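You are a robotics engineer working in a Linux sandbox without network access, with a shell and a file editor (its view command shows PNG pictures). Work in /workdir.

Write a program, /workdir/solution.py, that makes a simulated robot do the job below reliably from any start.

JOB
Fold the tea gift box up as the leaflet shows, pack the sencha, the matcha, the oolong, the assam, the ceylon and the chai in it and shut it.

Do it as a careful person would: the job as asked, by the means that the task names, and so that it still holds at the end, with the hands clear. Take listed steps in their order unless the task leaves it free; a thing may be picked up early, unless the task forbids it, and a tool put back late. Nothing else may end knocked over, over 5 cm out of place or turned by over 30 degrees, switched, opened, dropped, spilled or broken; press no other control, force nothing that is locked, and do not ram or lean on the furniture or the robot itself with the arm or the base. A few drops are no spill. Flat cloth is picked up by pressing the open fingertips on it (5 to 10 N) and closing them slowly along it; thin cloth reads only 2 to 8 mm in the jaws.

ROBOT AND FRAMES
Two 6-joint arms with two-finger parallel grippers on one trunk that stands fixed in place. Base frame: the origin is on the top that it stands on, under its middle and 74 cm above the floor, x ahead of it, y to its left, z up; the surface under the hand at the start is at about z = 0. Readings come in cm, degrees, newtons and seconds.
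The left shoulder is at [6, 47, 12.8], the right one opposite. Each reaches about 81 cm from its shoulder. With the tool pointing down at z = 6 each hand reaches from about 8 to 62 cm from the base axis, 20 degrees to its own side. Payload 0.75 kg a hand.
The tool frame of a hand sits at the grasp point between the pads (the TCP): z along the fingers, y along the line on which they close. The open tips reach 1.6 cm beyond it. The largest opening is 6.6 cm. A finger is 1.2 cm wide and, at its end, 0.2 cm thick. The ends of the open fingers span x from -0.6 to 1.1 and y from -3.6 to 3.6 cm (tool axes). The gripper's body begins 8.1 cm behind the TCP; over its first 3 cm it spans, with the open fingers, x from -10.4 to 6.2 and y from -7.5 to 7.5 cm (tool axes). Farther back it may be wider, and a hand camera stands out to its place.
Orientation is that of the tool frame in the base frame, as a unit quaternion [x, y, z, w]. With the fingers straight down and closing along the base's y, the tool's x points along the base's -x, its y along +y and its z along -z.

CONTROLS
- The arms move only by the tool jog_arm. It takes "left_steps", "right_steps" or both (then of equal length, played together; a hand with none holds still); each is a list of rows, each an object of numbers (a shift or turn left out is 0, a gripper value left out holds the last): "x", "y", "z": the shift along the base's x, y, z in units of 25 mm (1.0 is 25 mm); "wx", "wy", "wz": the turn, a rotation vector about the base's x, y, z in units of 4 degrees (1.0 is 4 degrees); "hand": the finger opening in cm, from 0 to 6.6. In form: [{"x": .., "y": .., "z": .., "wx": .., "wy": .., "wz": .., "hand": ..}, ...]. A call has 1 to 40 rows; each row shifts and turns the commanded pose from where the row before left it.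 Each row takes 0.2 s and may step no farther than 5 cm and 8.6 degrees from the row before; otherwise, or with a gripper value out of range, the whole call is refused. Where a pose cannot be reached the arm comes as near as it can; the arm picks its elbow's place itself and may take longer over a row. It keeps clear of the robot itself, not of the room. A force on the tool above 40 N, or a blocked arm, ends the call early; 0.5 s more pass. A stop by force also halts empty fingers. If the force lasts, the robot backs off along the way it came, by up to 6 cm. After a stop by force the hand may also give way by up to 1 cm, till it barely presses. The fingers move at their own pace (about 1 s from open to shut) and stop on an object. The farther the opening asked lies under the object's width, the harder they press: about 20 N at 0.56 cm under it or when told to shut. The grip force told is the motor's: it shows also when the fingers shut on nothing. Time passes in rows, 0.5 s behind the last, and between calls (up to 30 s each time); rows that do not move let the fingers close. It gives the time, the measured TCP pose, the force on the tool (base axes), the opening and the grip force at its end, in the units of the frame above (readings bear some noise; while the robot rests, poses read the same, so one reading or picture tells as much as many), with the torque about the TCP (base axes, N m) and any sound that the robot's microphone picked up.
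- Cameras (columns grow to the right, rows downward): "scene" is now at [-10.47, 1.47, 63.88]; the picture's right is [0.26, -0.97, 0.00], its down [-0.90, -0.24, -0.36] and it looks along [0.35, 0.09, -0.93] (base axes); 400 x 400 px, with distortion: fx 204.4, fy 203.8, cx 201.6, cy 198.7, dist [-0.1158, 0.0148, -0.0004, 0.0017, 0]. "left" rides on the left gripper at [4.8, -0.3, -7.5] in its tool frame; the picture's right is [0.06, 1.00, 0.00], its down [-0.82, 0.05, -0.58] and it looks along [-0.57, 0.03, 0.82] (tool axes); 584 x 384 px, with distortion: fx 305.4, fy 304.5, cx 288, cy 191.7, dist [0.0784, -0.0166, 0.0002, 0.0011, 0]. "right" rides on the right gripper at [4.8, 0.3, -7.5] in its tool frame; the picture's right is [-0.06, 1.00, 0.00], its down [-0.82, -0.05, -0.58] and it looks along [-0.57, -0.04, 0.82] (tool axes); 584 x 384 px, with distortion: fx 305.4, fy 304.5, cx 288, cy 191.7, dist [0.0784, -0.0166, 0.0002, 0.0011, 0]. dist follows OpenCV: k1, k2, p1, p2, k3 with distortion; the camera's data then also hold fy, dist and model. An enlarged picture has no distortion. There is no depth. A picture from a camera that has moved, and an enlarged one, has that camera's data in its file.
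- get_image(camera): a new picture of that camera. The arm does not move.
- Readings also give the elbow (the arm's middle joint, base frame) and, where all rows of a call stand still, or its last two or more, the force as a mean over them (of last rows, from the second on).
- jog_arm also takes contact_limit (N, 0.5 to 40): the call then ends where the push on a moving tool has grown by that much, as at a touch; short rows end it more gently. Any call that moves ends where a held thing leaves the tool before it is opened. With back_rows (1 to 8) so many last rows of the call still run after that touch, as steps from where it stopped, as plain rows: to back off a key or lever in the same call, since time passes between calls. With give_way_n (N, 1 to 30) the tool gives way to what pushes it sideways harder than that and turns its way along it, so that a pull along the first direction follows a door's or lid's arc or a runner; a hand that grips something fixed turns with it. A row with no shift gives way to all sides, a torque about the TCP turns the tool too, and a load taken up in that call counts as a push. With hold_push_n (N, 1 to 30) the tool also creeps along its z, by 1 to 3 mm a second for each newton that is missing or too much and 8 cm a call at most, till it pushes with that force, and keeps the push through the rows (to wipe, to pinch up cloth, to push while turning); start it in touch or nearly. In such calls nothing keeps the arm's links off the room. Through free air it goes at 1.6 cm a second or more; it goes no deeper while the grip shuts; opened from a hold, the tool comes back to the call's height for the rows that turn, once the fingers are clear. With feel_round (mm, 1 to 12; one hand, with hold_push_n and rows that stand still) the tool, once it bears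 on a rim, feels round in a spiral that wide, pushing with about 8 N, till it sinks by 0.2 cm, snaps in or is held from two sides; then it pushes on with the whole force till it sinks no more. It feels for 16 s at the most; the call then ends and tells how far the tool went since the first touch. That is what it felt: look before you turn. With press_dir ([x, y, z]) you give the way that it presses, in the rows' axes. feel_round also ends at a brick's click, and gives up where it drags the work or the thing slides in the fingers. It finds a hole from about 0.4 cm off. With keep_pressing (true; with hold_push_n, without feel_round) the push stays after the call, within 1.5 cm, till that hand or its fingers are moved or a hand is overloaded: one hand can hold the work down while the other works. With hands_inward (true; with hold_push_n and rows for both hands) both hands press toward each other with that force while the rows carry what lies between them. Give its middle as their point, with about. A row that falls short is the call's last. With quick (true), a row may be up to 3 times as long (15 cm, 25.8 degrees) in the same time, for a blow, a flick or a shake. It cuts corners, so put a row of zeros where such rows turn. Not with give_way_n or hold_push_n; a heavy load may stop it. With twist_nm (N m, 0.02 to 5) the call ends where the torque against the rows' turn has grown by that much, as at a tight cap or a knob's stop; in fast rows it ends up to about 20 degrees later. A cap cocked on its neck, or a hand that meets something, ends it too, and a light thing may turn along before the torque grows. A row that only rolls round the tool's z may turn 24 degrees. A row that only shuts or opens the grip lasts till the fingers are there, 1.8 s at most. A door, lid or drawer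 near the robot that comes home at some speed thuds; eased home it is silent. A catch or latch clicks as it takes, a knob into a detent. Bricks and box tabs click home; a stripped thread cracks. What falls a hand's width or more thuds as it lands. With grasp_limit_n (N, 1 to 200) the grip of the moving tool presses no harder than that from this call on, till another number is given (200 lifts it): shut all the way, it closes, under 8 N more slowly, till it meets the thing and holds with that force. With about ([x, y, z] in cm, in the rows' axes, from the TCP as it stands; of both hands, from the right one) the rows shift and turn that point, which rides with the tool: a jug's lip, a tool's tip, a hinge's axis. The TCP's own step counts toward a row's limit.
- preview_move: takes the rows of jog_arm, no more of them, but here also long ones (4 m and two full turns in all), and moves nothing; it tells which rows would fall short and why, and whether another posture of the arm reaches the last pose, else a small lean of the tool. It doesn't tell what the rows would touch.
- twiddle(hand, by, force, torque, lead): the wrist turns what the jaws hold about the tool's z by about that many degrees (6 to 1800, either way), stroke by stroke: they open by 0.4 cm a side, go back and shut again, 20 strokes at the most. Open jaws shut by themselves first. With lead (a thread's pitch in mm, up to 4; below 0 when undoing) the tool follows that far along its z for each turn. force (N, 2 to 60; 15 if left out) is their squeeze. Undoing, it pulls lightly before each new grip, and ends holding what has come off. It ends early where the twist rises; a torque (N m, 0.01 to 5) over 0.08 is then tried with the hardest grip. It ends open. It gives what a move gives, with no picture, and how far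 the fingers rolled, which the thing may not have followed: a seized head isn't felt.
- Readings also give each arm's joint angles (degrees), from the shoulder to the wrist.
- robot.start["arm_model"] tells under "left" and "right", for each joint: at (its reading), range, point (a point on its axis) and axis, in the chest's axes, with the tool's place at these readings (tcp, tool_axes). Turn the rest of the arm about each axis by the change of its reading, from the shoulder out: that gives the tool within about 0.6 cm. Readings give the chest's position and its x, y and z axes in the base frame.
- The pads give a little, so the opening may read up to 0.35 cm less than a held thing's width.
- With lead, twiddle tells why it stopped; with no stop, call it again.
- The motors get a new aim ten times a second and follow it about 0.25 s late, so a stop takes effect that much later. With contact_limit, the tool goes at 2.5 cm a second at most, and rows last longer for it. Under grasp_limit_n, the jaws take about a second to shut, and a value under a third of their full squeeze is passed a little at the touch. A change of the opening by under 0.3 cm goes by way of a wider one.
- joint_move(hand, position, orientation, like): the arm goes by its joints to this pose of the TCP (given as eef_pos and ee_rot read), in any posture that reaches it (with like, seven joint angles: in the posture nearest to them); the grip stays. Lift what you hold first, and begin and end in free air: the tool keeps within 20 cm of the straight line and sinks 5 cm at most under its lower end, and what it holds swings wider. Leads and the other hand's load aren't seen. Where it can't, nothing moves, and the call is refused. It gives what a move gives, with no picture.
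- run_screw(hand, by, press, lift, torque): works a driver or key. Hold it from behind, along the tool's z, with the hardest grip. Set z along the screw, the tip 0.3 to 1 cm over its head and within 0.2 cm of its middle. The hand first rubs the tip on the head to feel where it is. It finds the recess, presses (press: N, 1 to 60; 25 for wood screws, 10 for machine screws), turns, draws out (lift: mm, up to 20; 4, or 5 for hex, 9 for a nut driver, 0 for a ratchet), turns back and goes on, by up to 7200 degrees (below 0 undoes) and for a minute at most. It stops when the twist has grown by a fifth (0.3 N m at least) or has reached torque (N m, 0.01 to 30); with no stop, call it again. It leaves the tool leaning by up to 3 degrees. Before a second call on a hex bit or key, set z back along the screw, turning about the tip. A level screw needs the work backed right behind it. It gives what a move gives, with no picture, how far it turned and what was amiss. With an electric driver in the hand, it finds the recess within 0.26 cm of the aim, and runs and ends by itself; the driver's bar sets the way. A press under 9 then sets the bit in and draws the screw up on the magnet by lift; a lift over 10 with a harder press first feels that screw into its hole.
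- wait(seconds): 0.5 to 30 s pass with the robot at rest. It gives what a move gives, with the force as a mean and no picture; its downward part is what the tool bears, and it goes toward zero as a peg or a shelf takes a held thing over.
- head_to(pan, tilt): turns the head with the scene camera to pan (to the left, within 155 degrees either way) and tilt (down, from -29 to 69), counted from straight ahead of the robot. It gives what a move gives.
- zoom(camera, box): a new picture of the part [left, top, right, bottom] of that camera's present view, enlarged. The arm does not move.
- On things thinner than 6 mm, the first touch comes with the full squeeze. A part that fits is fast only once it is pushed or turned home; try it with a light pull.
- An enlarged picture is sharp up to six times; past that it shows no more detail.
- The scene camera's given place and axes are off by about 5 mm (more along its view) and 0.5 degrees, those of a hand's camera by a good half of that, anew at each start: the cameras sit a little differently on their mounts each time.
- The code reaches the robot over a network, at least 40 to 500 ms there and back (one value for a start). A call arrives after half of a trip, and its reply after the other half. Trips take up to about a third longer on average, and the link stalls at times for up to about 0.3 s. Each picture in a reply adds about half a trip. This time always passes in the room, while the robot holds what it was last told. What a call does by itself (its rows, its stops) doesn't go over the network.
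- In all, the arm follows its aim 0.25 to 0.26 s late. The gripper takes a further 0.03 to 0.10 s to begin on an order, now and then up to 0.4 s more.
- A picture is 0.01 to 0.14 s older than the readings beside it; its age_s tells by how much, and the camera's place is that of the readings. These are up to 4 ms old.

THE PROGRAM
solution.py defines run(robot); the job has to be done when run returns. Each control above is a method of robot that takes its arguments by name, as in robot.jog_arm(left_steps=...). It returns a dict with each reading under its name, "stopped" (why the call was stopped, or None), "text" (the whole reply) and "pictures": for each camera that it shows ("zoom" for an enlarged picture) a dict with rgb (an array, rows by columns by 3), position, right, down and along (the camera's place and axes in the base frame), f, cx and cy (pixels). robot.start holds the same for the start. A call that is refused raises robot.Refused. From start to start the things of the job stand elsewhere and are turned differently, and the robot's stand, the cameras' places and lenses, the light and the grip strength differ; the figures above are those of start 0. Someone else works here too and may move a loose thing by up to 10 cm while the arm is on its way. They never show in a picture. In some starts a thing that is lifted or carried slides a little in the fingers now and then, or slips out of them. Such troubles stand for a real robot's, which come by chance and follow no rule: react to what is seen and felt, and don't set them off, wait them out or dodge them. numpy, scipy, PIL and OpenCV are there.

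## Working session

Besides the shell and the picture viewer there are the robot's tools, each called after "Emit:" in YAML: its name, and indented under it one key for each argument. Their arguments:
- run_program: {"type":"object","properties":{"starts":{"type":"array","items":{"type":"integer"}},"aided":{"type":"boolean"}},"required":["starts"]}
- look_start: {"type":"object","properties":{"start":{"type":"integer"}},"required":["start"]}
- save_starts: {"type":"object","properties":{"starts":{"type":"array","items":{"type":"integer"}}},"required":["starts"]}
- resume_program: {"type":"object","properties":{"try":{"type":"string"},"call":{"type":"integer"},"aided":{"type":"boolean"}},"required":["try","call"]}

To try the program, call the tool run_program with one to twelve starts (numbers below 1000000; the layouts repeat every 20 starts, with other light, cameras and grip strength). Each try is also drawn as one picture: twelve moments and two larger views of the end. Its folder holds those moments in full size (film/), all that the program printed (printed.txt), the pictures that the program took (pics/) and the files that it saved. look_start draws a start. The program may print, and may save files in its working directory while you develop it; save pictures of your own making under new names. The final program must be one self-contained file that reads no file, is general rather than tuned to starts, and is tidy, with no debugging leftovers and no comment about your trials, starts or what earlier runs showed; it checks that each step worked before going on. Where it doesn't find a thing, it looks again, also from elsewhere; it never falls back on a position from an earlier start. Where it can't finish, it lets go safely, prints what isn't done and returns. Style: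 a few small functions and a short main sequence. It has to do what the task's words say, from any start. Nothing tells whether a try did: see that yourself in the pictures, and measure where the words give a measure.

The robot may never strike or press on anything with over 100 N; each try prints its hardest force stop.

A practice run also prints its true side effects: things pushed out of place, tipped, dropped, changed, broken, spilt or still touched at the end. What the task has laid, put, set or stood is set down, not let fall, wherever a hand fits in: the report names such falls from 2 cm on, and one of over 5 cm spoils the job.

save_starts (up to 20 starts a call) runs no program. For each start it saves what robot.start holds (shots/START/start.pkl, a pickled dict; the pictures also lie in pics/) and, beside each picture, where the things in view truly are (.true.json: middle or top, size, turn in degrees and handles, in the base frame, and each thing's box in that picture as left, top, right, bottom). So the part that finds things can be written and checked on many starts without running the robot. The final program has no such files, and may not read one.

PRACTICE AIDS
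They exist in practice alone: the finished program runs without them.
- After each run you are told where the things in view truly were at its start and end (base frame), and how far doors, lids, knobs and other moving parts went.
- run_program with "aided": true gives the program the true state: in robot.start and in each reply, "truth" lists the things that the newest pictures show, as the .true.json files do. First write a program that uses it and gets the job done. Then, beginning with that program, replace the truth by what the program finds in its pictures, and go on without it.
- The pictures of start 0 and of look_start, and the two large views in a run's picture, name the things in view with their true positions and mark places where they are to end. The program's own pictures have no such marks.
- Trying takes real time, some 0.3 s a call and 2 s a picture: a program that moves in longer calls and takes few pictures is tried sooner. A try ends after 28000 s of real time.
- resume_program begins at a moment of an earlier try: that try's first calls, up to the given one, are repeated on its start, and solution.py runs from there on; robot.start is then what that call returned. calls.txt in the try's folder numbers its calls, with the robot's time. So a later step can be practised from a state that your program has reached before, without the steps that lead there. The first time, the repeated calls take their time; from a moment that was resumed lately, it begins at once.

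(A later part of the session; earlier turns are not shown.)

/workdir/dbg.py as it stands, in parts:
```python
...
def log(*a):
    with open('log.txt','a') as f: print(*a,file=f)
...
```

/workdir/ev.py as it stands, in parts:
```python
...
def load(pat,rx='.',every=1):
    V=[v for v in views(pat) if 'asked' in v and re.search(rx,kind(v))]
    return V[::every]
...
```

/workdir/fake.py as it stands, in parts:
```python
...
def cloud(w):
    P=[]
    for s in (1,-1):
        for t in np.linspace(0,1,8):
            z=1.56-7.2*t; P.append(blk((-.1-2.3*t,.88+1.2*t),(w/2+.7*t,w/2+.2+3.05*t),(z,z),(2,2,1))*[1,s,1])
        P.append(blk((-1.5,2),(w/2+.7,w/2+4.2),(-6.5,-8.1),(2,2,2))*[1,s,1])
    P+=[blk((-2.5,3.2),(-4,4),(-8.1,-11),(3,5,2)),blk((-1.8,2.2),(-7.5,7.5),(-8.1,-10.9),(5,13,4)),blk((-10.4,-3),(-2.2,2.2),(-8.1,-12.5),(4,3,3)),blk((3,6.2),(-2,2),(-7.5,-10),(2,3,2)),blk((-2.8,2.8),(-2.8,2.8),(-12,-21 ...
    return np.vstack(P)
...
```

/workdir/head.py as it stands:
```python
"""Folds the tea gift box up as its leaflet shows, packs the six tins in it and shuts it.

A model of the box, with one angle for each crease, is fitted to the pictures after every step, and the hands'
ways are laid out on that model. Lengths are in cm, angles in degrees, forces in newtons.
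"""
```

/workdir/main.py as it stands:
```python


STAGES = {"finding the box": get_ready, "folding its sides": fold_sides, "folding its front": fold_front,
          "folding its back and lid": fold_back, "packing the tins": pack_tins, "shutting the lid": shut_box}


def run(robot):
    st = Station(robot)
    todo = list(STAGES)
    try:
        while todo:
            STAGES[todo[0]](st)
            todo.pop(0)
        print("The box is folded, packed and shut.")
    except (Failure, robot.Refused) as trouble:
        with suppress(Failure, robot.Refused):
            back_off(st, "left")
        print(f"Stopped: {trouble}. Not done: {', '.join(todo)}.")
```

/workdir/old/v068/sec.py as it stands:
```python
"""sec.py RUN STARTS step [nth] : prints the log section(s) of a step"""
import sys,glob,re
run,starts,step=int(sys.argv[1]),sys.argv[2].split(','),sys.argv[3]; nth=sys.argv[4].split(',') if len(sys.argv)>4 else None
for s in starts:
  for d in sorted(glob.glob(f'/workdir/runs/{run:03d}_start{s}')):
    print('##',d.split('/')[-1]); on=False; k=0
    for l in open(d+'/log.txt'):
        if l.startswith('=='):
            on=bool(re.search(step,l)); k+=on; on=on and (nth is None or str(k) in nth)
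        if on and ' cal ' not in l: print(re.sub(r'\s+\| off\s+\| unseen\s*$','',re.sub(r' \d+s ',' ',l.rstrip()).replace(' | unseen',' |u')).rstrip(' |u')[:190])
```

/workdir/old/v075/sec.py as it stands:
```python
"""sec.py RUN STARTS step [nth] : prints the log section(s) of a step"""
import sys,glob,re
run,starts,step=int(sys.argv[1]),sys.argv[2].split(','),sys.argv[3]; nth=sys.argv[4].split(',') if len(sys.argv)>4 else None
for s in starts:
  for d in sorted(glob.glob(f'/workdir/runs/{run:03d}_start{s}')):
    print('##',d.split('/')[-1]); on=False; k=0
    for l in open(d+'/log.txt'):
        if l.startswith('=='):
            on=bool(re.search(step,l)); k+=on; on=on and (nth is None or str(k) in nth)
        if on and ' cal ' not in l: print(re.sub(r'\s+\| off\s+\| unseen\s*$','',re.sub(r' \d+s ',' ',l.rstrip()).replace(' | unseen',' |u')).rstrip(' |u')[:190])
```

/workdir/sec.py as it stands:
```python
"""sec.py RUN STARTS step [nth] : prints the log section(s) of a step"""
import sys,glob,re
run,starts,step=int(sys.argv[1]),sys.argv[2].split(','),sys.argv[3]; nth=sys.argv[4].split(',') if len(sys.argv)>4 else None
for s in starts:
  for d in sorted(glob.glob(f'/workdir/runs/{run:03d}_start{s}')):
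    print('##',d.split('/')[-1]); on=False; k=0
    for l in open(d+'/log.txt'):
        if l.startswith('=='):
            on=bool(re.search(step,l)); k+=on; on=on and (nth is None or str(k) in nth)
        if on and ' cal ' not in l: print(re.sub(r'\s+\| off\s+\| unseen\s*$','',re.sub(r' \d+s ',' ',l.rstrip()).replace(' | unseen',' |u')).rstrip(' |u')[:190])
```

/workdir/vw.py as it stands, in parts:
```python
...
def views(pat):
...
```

View /tmp/m0.png

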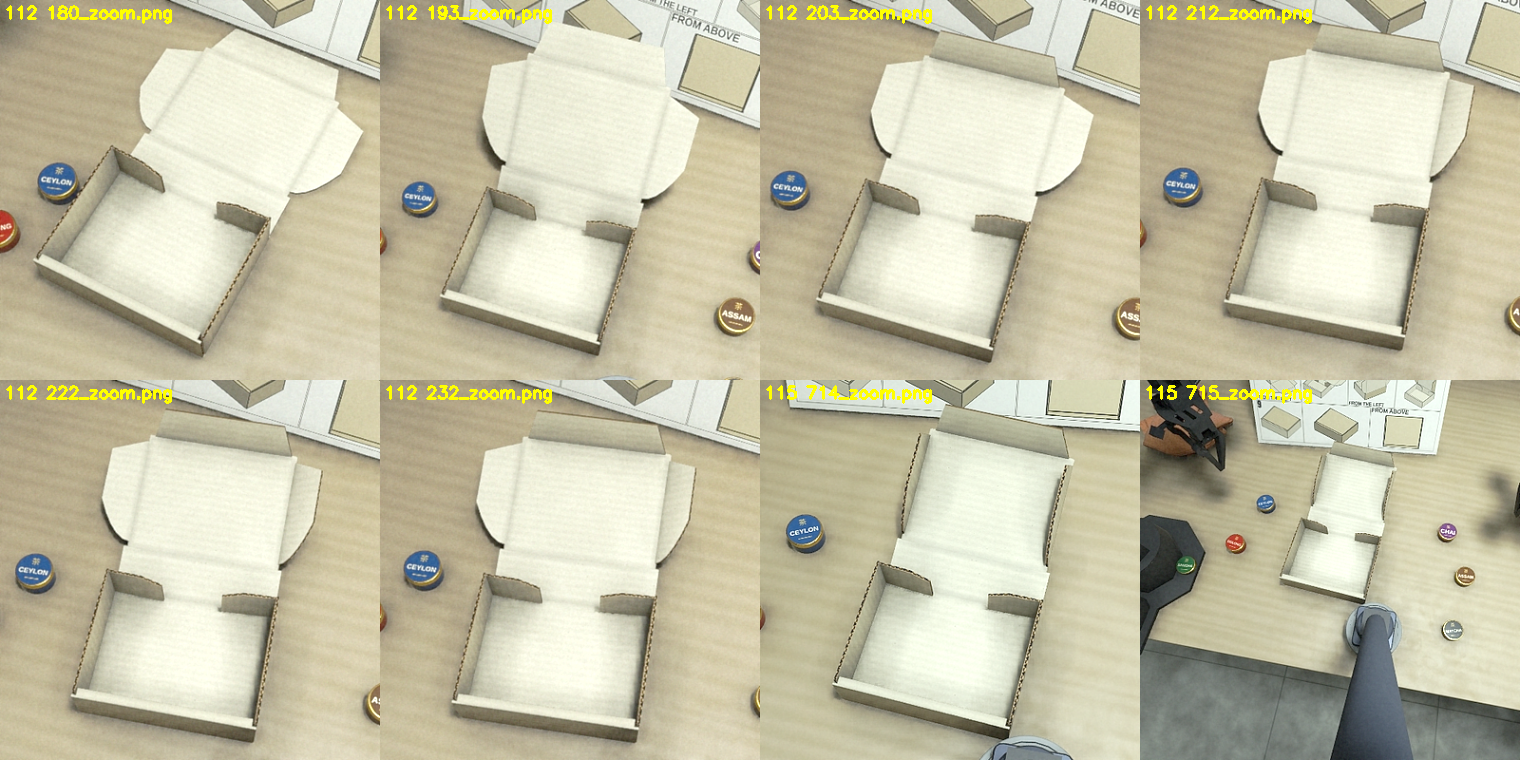

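```bash
cd /workdir; python3 - <<'E'
import vw,numpy as np
for s in (115,112):
    last=None
    for v in vw.views(f'077_start{s}'):
        t=v['things'].get('sencha')
        if t and t['centre']!=last: print(s,v['n'],v['step'],t['centre']); last=t['centre']
E
python3 sec.py 077 113,114,116,117,118,119,120,121,131,135 'fold_wing right' 1 | grep -B1 -A1 -E 'RW=1[0-9][0-9]' | grep -v '^--' | cut -c1-130 | awk 'NR%3!=0'; python3 sec.py 077 112 'wedge|lift_ear|straighten|fold_side left|raise_back' | cut -c1-170
```

```text
115 2 ready [6.7, 29.8, 1.0]
115 78 fold_front_ear left [6.4, 38.9, 1.0]
112 2 ready [6.3, 29.7, 1.0]
112 61 seesaw right [6.5, 31.0, 1.0]
112 66 seesaw right [6.5, 31.1, 1.0]
112 82 fold_front_ear right [6.4, 31.2, 1.0]
#155  l 12.8,3.3,0.3 e -0.2,0.0,0.0 F 1,0,21
#156  r 16.6,-3.9,1.1 e 0.6,-0.0,-0.2 F 1,-0,8 w3.2 | x=12.9 y=10.0 yaw=-1 RW=172 lid=0
#143  l 12.9,3.1,0.4 e -0.1,-0.2,0.1 F -0,2,21 | x=13.3 RW=14 lid=6 back=14 RBE=93
#144  r 16.6,-4.2,0.8 e 0.6,-0.3,-0.5 F 3,2,9 w3.2 | x=13.5 y=8.8 yaw=-2 RW=172 lid=0
#155  l 12.9,3.1,0.5 e -0.1,-0.2,0.2 F -0,1,20 | x=12.7 RW=15 lid=6
#156  r 16.9,-4.0,0.9 e 0.9,-0.2,-0.5 F 3,1,9 w3.2 | x=13.1 y=8.4 yaw=0 RW=172 lid=0
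#153  l 13.0,3.3,0.4 e 0.0,-0.0,0.1 F 1,-0,19 | x=14.0 yaw=-4 RW=14 lid=3
#154  r 16.5,-3.9,1.2 e 0.5,-0.0,-0.1 F 3,5,10 w3.1 | x=14.2 y=9.4 yaw=-2 RW=172 lid=0
#148  l 13.0,3.3,0.5 e -0.0,-0.0,0.2 F 0,-1,17 | x=13.2 RW=13 lid=4
#149  r 16.7,-4.3,0.9 e 0.7,-0.4,-0.5 F 1,1,6 w3.2 | x=13.4 y=8.9 yaw=-1 RW=172 lid=0
#151  l 12.8,3.3,0.4 e -0.2,-0.0,0.1 F 0,0,19 | RW=14 lid=6
#152  r 16.9,-4.0,1.4 e 0.9,-0.2,0.0 F 3,1,7 w3.2 | x=14.5 y=9.0 yaw=0 RW=158 lid=0
#156  l 12.9,3.2,0.4 e -0.1,-0.1,0.1 F 1,-1,17 | x=13.4 RW=13 lid=5
#157  r 16.7,-4.3,1.0 e 0.7,-0.4,-0.4 F 3,1,6 w3.2 | x=13.6 y=9.4 yaw=-3 RW=170 lid=0
#144  l 12.9,3.2,0.4 e -0.1,-0.1,0.1 F -1,3,20 | x=12.9 RW=13 lid=3
#145  r 16.8,-4.2,1.1 e 0.8,-0.3,-0.3 F 2,-0,12 w3.1 | x=13.1 y=8.8 yaw=-2 RW=172 lid=0
#156  l 13.0,3.2,0.4 e -0.0,-0.1,0.1 F 0,1,17 | x=14.0 RW=15 lid=3
#157  r 16.3,-3.6,1.4 e 0.3,0.2,0.0 F 1,2,6 w3.2 | y=10.7 yaw=-3 RW=167 lid=0
#147  l 13.0,3.2,0.5 e 0.0,-0.1,0.2 F -1,0,20 | y=9.6 yaw=-4 RW=14 lid=3
#148  r 16.3,-3.9,1.3 e 0.3,-0.1,-0.0 F 2,3,5 w3.1 | x=14.0 yaw=-3 RW=168 lid=0
## 077_start112
== wedge_side left #11
== lift_ear left #11
#12  r 3.7,-3.1,0.4 e 0.2,-0.1,0.1 F 2,3,23 | l 9.3,10.0,2.0 e 0.0,0.4,-0.1 F 1,1,3 | yaw=-7
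#13  r 3.7,-3.1,0.4 e 0.2,-0.1,0.1 F 1,4,24
#15  l 9.2,9.9,1.1 e -0.0,0.3,0.1 F -4,4,12
#16  l 9.1,9.0,1.1 e 0.1,-0.1,0.1 F -5,15,7
#17  l 4.5,6.3,3.6 e -3.5,-2.3,-0.8 F 5,-4,-2 | x=16.7 yaw=-6 LBE=6
#18  l 11.1,12.9,2.5 e 0.1,-0.1,-0.1 F -6,2,2 w3.2
#19 look  | off
== lift_ear left #19
#20  l 9.1,9.6,2.0 e -0.1,0.0,-0.1 F 0,-1,3
#22  l 9.1,9.6,1.1 e -0.1,0.0,0.1 F -2,3,13
#23  l 8.9,9.0,1.1 e -0.0,-0.1,0.1 F -2,12,5
#24  l 6.2,7.7,3.8 e -1.6,-0.9,-0.5 F 6,-4,-4 | LBE=75 LS=5
#25  l 11.1,13.1,2.8 e 0.1,0.1,0.2 F -5,2,2 w3.2 | LBE=36 LS=2
#26 look  | off LBE=-9
#27  l 11.1,13.0,2.8 e 0.1,0.0,0.2 F -1,1,-0 w3.2
#29  l 6.0,10.9,1.2 e 1.0,0.2,-0.0 F 9,-1,-1 w3.2 | LBE=38 LS=4
#30  l 1.5,7.2,4.1 e 0.7,0.1,-0.0 F 0,5,-0 w3.3 | x=15.3 y=7.9 yaw=2 LBE=36 LS=94
#31  l 2.5,9.7,8.5 e 0.1,-0.1,0.0 F 1,-1,-4 w3.2 | LS=51
#32 look  | off LBE=2 LS=-4
== straighten_ear left #32
#32
#33  l 8.8,8.3,3.2 e 0.2,-0.3,-0.1 F -3,2,1 w3.6
#34  l 8.9,8.2,3.2 e 0.3,-0.4,0.0 F -1,1,2 w0.2 | LBE=38
#35  l 9.1,10.7,7.1 e -0.1,0.1,0.3 F 0,-1,-4 w2.6 | yaw=3 LBE=4
#36 look  | off
== fold_side left #36
#36
#37 look  | off
#38  l 0.4,12.1,3.5 e -0.0,0.2,0.1 F 1,0,3 w3.2
#39  l 0.4,12.1,3.4 e 0.0,0.1,0.0 F 1,-0,3 w3.2
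#40  l 0.6,9.6,3.6 e 0.2,-0.2,0.2 F -2,4,2 w3.2
  STOP stopped in row 12 (right hand): the force on the tool passed its limit at 40 N (the readings are from after the stop); the commanded pose is now the m
#41  l 0.4,5.3,3.3 e 0.0,0.0,0.0 F 1,-4,-0 w3.2 | LS=123 LBE=-1
!! fold_side left: a move was stopped
== fold_side left #47
#48  r 3.4,-2.8,0.4 e -0.1,0.2,0.1 F -1,-3,30 | y=7.1 yaw=4
#49 look  | off yaw=1
#50  l -0.1,11.2,3.5 e -0.5,0.0,-0.5 F 1,0,3 w3.2
#51  l 0.2,11.2,3.5 e -0.2,0.1,-0.4 F 2,-1,1 w3.2
#52  l 0.4,11.3,3.4 e -0.0,0.2,-0.5 F 3,-1,-2 w3.2
#53  l 0.5,8.8,3.9 e 0.1,-0.1,-0.1 F -2,5,1 w3.2 | LS=65
#54  l 0.5,4.2,2.4 e 0.2,0.1,-0.3 F -2,8,9 w3.2 | LS=149 LBE=-40 LFE=-38
#55  l 1.8,6.2,7.2 e 0.3,-0.0,0.0 F -0,-1,-4 w3.2 | LS=82 LBE=-6 LFE=-16
#56  l 11.6,26.6,11.9 e -0.0,0.2,-0.1 F 0,-1,-4 w3.2
#57 look  | off yaw=1 |u LFE=-15
== raise_back right #144
#145  l -6.3,4.7,3.1 e -0.0,-0.2,0.3 F 0,0,2 w3.6 | r 19.1,-35.5,12.4 e 0.2,-0.3,0.4 F -1,-0,-2
#146  l -6.3,4.8,2.9 e 0.0,-0.1,0.1 F 1,-1,5 w0.9
#147  l -6.7,5.0,3.0 e 0.3,0.1,0.1 F 2,-4,1 w0.9 | r 18.9,-12.1,2.8 e 0.0,0.4,0.8 F -1,0,5 | y=15.4
#148  r 18.9,-12.1,2.6 e -0.0,0.4,0.6 F -1,1,3
#149  r 18.8,-12.1,2.4 e -0.2,0.3,0.3 F -1,-0,5
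#150  r 18.1,-9.5,1.0 e 0.4,0.1,0.0 F -2,-5,2
#151  l -6.0,4.8,3.0 e 0.3,-0.0,0.2 F -3,3,0 w0.9 | x=16.1 yaw=-14 lid=6
#153  r 17.4,-14.6,2.6 e 0.0,0.0,-0.4 F 1,6,-4 | x=15.8 y=15.1 yaw=-15
#154  l -6.8,0.6,7.2 e 0.4,0.3,0.2 F 1,-1,-4 w2.5 | x=14.9 y=10.9 yaw=-5 rim=86
#155  l 3.9,21.1,12.2 e 0.0,0.2,0.2 F -4,-0,-2 w2.5 | r 19.1,-35.6,12.0 e 0.2,-0.4,-0.0 F 2,3,-2 | lid=0 back=39
#156 look  | off x=0.1 back=-2
```

```bash
cd /workdir; cat > clr.py <<'E'
"""clr.py RUNGLOB [limit]: the hands' least distance at the logged moments"""
import sys,glob,pickle,numpy as np
from scipy.spatial import cKDTree
from fake import cloud
car=lambda T,P:P@T[:3,:3].T+T[:3,3]
lim=float(sys.argv[2]) if len(sys.argv)>2 else 1.5
for d in sorted(glob.glob('/workdir/runs/'+sys.argv[1])):
    try: S=pickle.load(open(d+'/snaps.pkl','rb'))
    except FileNotFoundError: continue
    steps=[(int(l.split('#')[-1]),' '.join(l.split()[1:-1])) for l in open(d+'/log.txt') if l.startswith('==')]; out=[]
    for n,b in S.items():
        A=pickle.loads(b)[1]; L,R=(cloud(A[h]['width']) for h in('left','right'))
        dd,i=cKDTree(car(A['left']['tool'],L)).query(car(A['right']['tool'],R)); j=dd.argmin()
        if dd[j]<lim: out.append(f"#{n} {([s for k,s in steps if k<n] or [''])[-1]} {dd[j]:.1f} Fl{np.round(A['left']['force']).astype(int).tolist()} Fr{np.round(A['right']['force']).astype(int).tolist()}")
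    print(d.split('/')[-1],' | '.join(out))
E
python3 clr.py '077_*' 2.2 | cut -c1-600; python3 - <<'E'
import pickle,glob,numpy as np
for d in sorted(glob.glob('/workdir/runs/07[57]_*')):
    S=pickle.load(open(d+'/snaps.pkl','rb')); steps=[(int(l.split('#')[-1]),' '.join(l.split()[1:-1])) for l in open(d+'/log.txt') if l.startswith('==')]; o={}
    for n,b in S.items():
        A=pickle.loads(b)[1]; s=([s for k,s in steps if k<n] or [''])[-1]
        for h in A:
            f=np.linalg.norm(A[h]['force'])
            if f>29: o[s+':'+h[0]]=max(o.get(s+':'+h[0],0),int(f))
    print(d[-8:],o)
E
```

```text
077_start112 #17 lift_ear left 1.9 Fl[4, -5, -2] Fr[0, 0, 27] | #54 fold_side left 1.7 Fl[-2, 8, 9] Fr[-1, -5, 32] | #121 lock_front left 1.9 Fl[-1, 1, 0] Fr[0, 0, 2] | #122 lock_front left 1.9 Fl[-1, 1, 0] Fr[0, -3, 1] | #123 lock_front left 2.0 Fl[-1, 2, 0] Fr[0, -3, 0] | #124 lock_front left 1.6 Fl[0, 3, 1] Fr[0, -6, 21] | #125 lock_front left 1.5 Fl[0, 3, 1] Fr[0, -5, 22] | #126 lock_front left 1.9 Fl[-1, 1, 1] Fr[0, 2, -3]
077_start113 #17 lift_ear left 1.9 Fl[4, -5, -2] Fr[0, -1, 28] | #40 fold_side left 1.9 Fl[-2, 9, 9] Fr[-2, -2, 27] | #107 lock_front left 2.0 Fl[-1, 3, -1] Fr[0, 1, 3] | #108 lock_front left 2.0 Fl[-1, 3, -1] Fr[-1, 2, 2] | #109 lock_front left 1.8 Fl[0, 2, -2] Fr[0, -2, 0] | #110 lock_front left 1.5 Fl[0, 2, -5] Fr[1, -5, 24] | #111 lock_front left 1.5 Fl[0, 1, 3] Fr[0, -3, 22] | #112 lock_front left 1.7 Fl[1, 0, 0] Fr[1, 1, -4]
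077_start114 #35 fold_side left 1.4 Fl[-2, 10, 10] Fr[-2, -2, 27] | #101 lock_front left 2.0 Fl[-1, 1, 0] Fr[0, 1, 3] | #102 lock_front left 1.6 Fl[1, 3, -1] Fr[1, -5, 26] | #103 lock_front left 1.5 Fl[1, 0, 0] Fr[0, -6, 23] | #104 lock_front left 1.8 Fl[0, -1, 0] Fr[0, 1, -5]
077_start115 #34 fold_side left 1.7 Fl[-1, 5, 8] Fr[-2, -1, 27] | #101 lock_front left 1.9 Fl[0, 2, 0] Fr[0, 1, 3] | #102 lock_front left 1.9 Fl[0, 2, 0] Fr[0, 1, 3] | #103 lock_front left 2.1 Fl[-1, 2, 0] Fr[-1, -8, 1] | #104 lock_front left 1.6 Fl[1, 4, -4] Fr[2, -7, 23] | #105 lock_front left 1.5 Fl[1, 4, 2] Fr[0, -6, 24] | #106 lock_front left 1.5 Fl[0, 1, 1] Fr[0, 1, -4]
077_start116 #33 fold_side left 2.1 Fl[-2, 10, 12] Fr[-2, -3, 29] | #104 lock_front left 1.6 Fl[-2, 2, -1] Fr[0, 2, 2] | #105 lock_front left 1.5 Fl[-1, 2, 1] Fr[0, 4, 1] | #106 lock_front left 1.5 Fl[-2, 1, 0] Fr[0, 0, -1] | #107 lock_front left 1.5 Fl[-1, 3, -4] Fr[1, -3, 21] | #108 lock_front left 1.4 Fl[0, 0, 1] Fr[2, 0, 20] | #109 lock_front left 1.6 Fl[-1, 0, 0] Fr[0, 1, -4]
077_start117 #34 fold_side left 2.2 Fl[-1, 7, 11] Fr[-2, -4, 29] | #105 lock_front left 1.6 Fl[-2, 3, 0] Fr[-1, 1, 2] | #106 lock_front left 1.6 Fl[-1, 2, 0] Fr[1, 2, 2] | #107 lock_front left 1.6 Fl[-1, 2, 1] Fr[1, 2, 0] | #108 lock_front left 1.4 Fl[-1, 2, 0] Fr[1, -6, 23] | #109 lock_front left 1.5 Fl[0, 1, 0] Fr[1, -4, 21] | #110 lock_front left 1.6 Fl[0, -1, 1] Fr[1, 2, -3]
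077_start118 #33 fold_side left 2.0 Fl[-1, 8, 12] Fr[0, 0, 28] | #56 fold_side right 2.2 Fl[0, 0, 25] Fr[-3, -4, 11] | #101 lock_front left 1.9 Fl[-1, 4, 0] Fr[0, 1, 2] | #102 lock_front left 1.6 Fl[-1, 3, -3] Fr[0, -5, 27] | #103 lock_front left 1.5 Fl[0, 5, 1] Fr[0, -5, 24] | #104 lock_front left 1.7 Fl[-1, 1, 0] Fr[-1, 1, -4]
077_start119 #34 fold_side left 1.7 Fl[-1, 9, 11] Fr[-1, -1, 26] | #57 fold_side right 2.2 Fl[0, 0, 26] Fr[-1, -4, 12] | #70 fold_front_ear left 2.0 Fl[-1, 0, 21] Fr[1, 3, 16] | #71 fold_front_ear left 2.0 Fl[-1, 0, 21] Fr[1, 3, 16] | #103 lock_front left 1.7 Fl[0, 2, 0] Fr[0, 1, 2] | #104 lock_front left 1.7 Fl[-1, 1, -1] Fr[0, 0, 2] | #105 lock_front left 1.7 Fl[-1, 2, 0] Fr[0, -1, 1] | #106 lock_front left 1.2 Fl[0, 3, -5] Fr[0, -4, 23] | #107 lock_front left 1.0 Fl[-1, 2, 1] Fr[1, -2, 22] | #108 lock_front left 1.3 Fl[-1, 1, 1] Fr[1, 1, -4]
077_start120 #42 fold_side left 1.7 Fl[-2, 8, 10] Fr[-2, -3, 28] | #112 lock_front left 1.9 Fl[-1, 2, -1] Fr[1, 2, 2] | #113 lock_front left 1.7 Fl[0, 4, -6] Fr[1, -6, 26] | #114 lock_front left 1.6 Fl[0, 2, 3] Fr[-1, -7, 22] | #115 lock_front left 1.7 Fl[0, 1, 1] Fr[0, 1, -4]
077_start121 #33 fold_side left 2.1 Fl[-2, 10, 12] Fr[1, -2, 28] | #103 lock_front left 2.1 Fl[-1, 3, 1] Fr[0, 2, 3] | #104 lock_front left 2.1 Fl[0, 2, 1] Fr[1, 0, 1] | #106 lock_front left 1.7 Fl[0, 4, 1] Fr[0, -8, 28] | #107 lock_front left 1.6 Fl[0, 6, 2] Fr[0, -6, 24] | #108 lock_front left 1.9 Fl[-1, 3, 0] Fr[0, 0, -4]
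077_start131 #17 lift_ear left 1.8 Fl[2, -3, -1] Fr[0, 0, 30] | #40 fold_side left 2.2 Fl[0, 9, 11] Fr[-1, -2, 30] | #108 lock_front left 1.6 Fl[0, 3, 1] Fr[1, 2, 4] | #109 lock_front left 1.7 Fl[-1, 2, 1] Fr[0, 1, 2] | #110 lock_front left 1.7 Fl[-1, 3, 0] Fr[0, 0, 2] | #111 lock_front left 1.2 Fl[0, 4, -3] Fr[0, -8, 25] | #112 lock_front left 1.1 Fl[-2, 4, 1] Fr[0, -6, 23] | #113 lock_front left 1.6 Fl[-1, 2, 0] Fr[-1, 1, -4]
077_start135 #34 fold_side left 1.9 Fl[-3, 10, 11] Fr[-3, -3, 26] | #57 fold_side right 2.1 Fl[1, 1, 29] Fr[-3, -6, 15] | #101 lock_front left 1.8 Fl[0, 2, -1] Fr[1, 1, 3] | #102 lock_front left 1.8 Fl[0, 2, 0] Fr[0, -2, 1] | #103 lock_front left 1.7 Fl[-2, 2, 0] Fr[-1, -6, 0] | #104 lock_front left 1.4 Fl[0, 4, -4] Fr[1, -7, 27] | #105 lock_front left 1.3 Fl[0, 2, 1] Fr[1, -7, 26] | #106 lock_front left 1.6 Fl[0, 1, -1] Fr[-1, 1, -4]
_start20 {'lift_ear left:r': 29, 'fold_side right:l': 29, 'fold_front_ear right:l': 31}
_start21 {'lift_ear left:r': 29}
_start22 {}
_start23 {'set_tin_down left:l': 31}
_start24 {}
_start25 {'lift_ear left:r': 30, 'straighten_ear left:r': 29}
_start26 {}
_start28 {}
_start32 {'lift_ear left:r': 30, 'fold_side left:r': 29}
_start33 {'lift_ear left:r': 29, 'straighten_ear left:r': 29, 'fold_side left:r': 29}
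_start35 {'lift_ear left:r': 30, 'straighten_ear left:r': 29, 'fold_side left:r': 29, 'lock_front left:r': 30}
_start38 {'lift_ear left:r': 29, 'straighten_ear left:r': 30, 'fold_side left:r': 30, 'set_tin_down right:r': 31}
start112 {'fold_side left:r': 32}
start113 {}
start114 {}
start115 {}
start116 {'lift_ear left:r': 29, 'fold_side left:r': 29, 'fold_side right:l': 30}
start117 {'lift_ear left:r': 29, 'straighten_ear left:r': 29, 'fold_side left:r': 29}
start118 {}
start119 {}
start120 {'lift_ear left:r': 29, 'fold_side right:l': 29}
start121 {}
start131 {'lift_ear left:r': 30, 'straighten_ear left:r': 29, 'fold_side left:r': 30}
start135 {'fold_side right:l': 30}
```

```bash
cd /workdir; ls; cat final.sh mk.sh; wc -l head.py base.py vis.py see.py find.py tins.py arm.py job.py main.py
```

```text
__pycache__
arm.py
base.py
cal.pkl
chk.py
clr.py
dbg.py
e1.py
e2.py
e3.py
e4.py
ev.py
fake.py
final.sh
find.py
finger.pkl
head.py
job.py
lab.py
log.txt
main.py
mk.sh
mont.py
old
ov.py
pics
ps.py
runs
sec.py
see.py
shots
solution.py
start0
summ.py
tins.py
tools.py
vis.py
vw.py
#!/bin/bash
cd /workdir
cat head.py base.py vis.py see.py find.py tins.py arm.py job.py main.py | grep -v PEEKS | python3 -c "
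import sys,re
s=sys.stdin.read()
s=re.sub(r'\n+(# -{60}.*)\n+(?=def |class )',r'\n\n\n\1\n\n\n',s)
s=re.sub(r'\n+(# -{60}.*)\n+(?=[A-Z])',r'\n\n\n\1\n\n',s)
s=re.sub(r'\n{4,}','\n\n\n',s)
sys.stdout.write(s.rstrip()+'\n')" > solution.py
python3 -m py_compile solution.py
#!/bin/bash
# mk.sh [-r RUN CALL] 'python statements for main(st)' : build a dev solution.py (optionally with a resumed state)
cd /workdir
if [ "$1" = "-r" ]; then R=$2; C=$3; shift 3; fi
cat base.py vis.py see.py find.py tins.py arm.py job.py dbg.py > solution.py
if [ -f "$1" ]; then cat "$1" >> solution.py; else printf 'def main(st):\n    %s\n' "$1" >> solution.py; fi
if [ -n "$R" ]; then python3 - <<PY >> solution.py
import pickle,base64,glob
d=pickle.load(open(sorted(glob.glob('/workdir/runs/$R*/snaps.pkl'),key=len)[0],'rb'))
print('STATE=',repr(($C,base64.b64encode(d[$C]).decode())))
PY
fi
python3 -m py_compile solution.py
    5 head.py
   52 base.py
  223 vis.py
  107 see.py
   21 find.py
   42 tins.py
  289 arm.py
  763 job.py
   18 main.py
 1520 total
```

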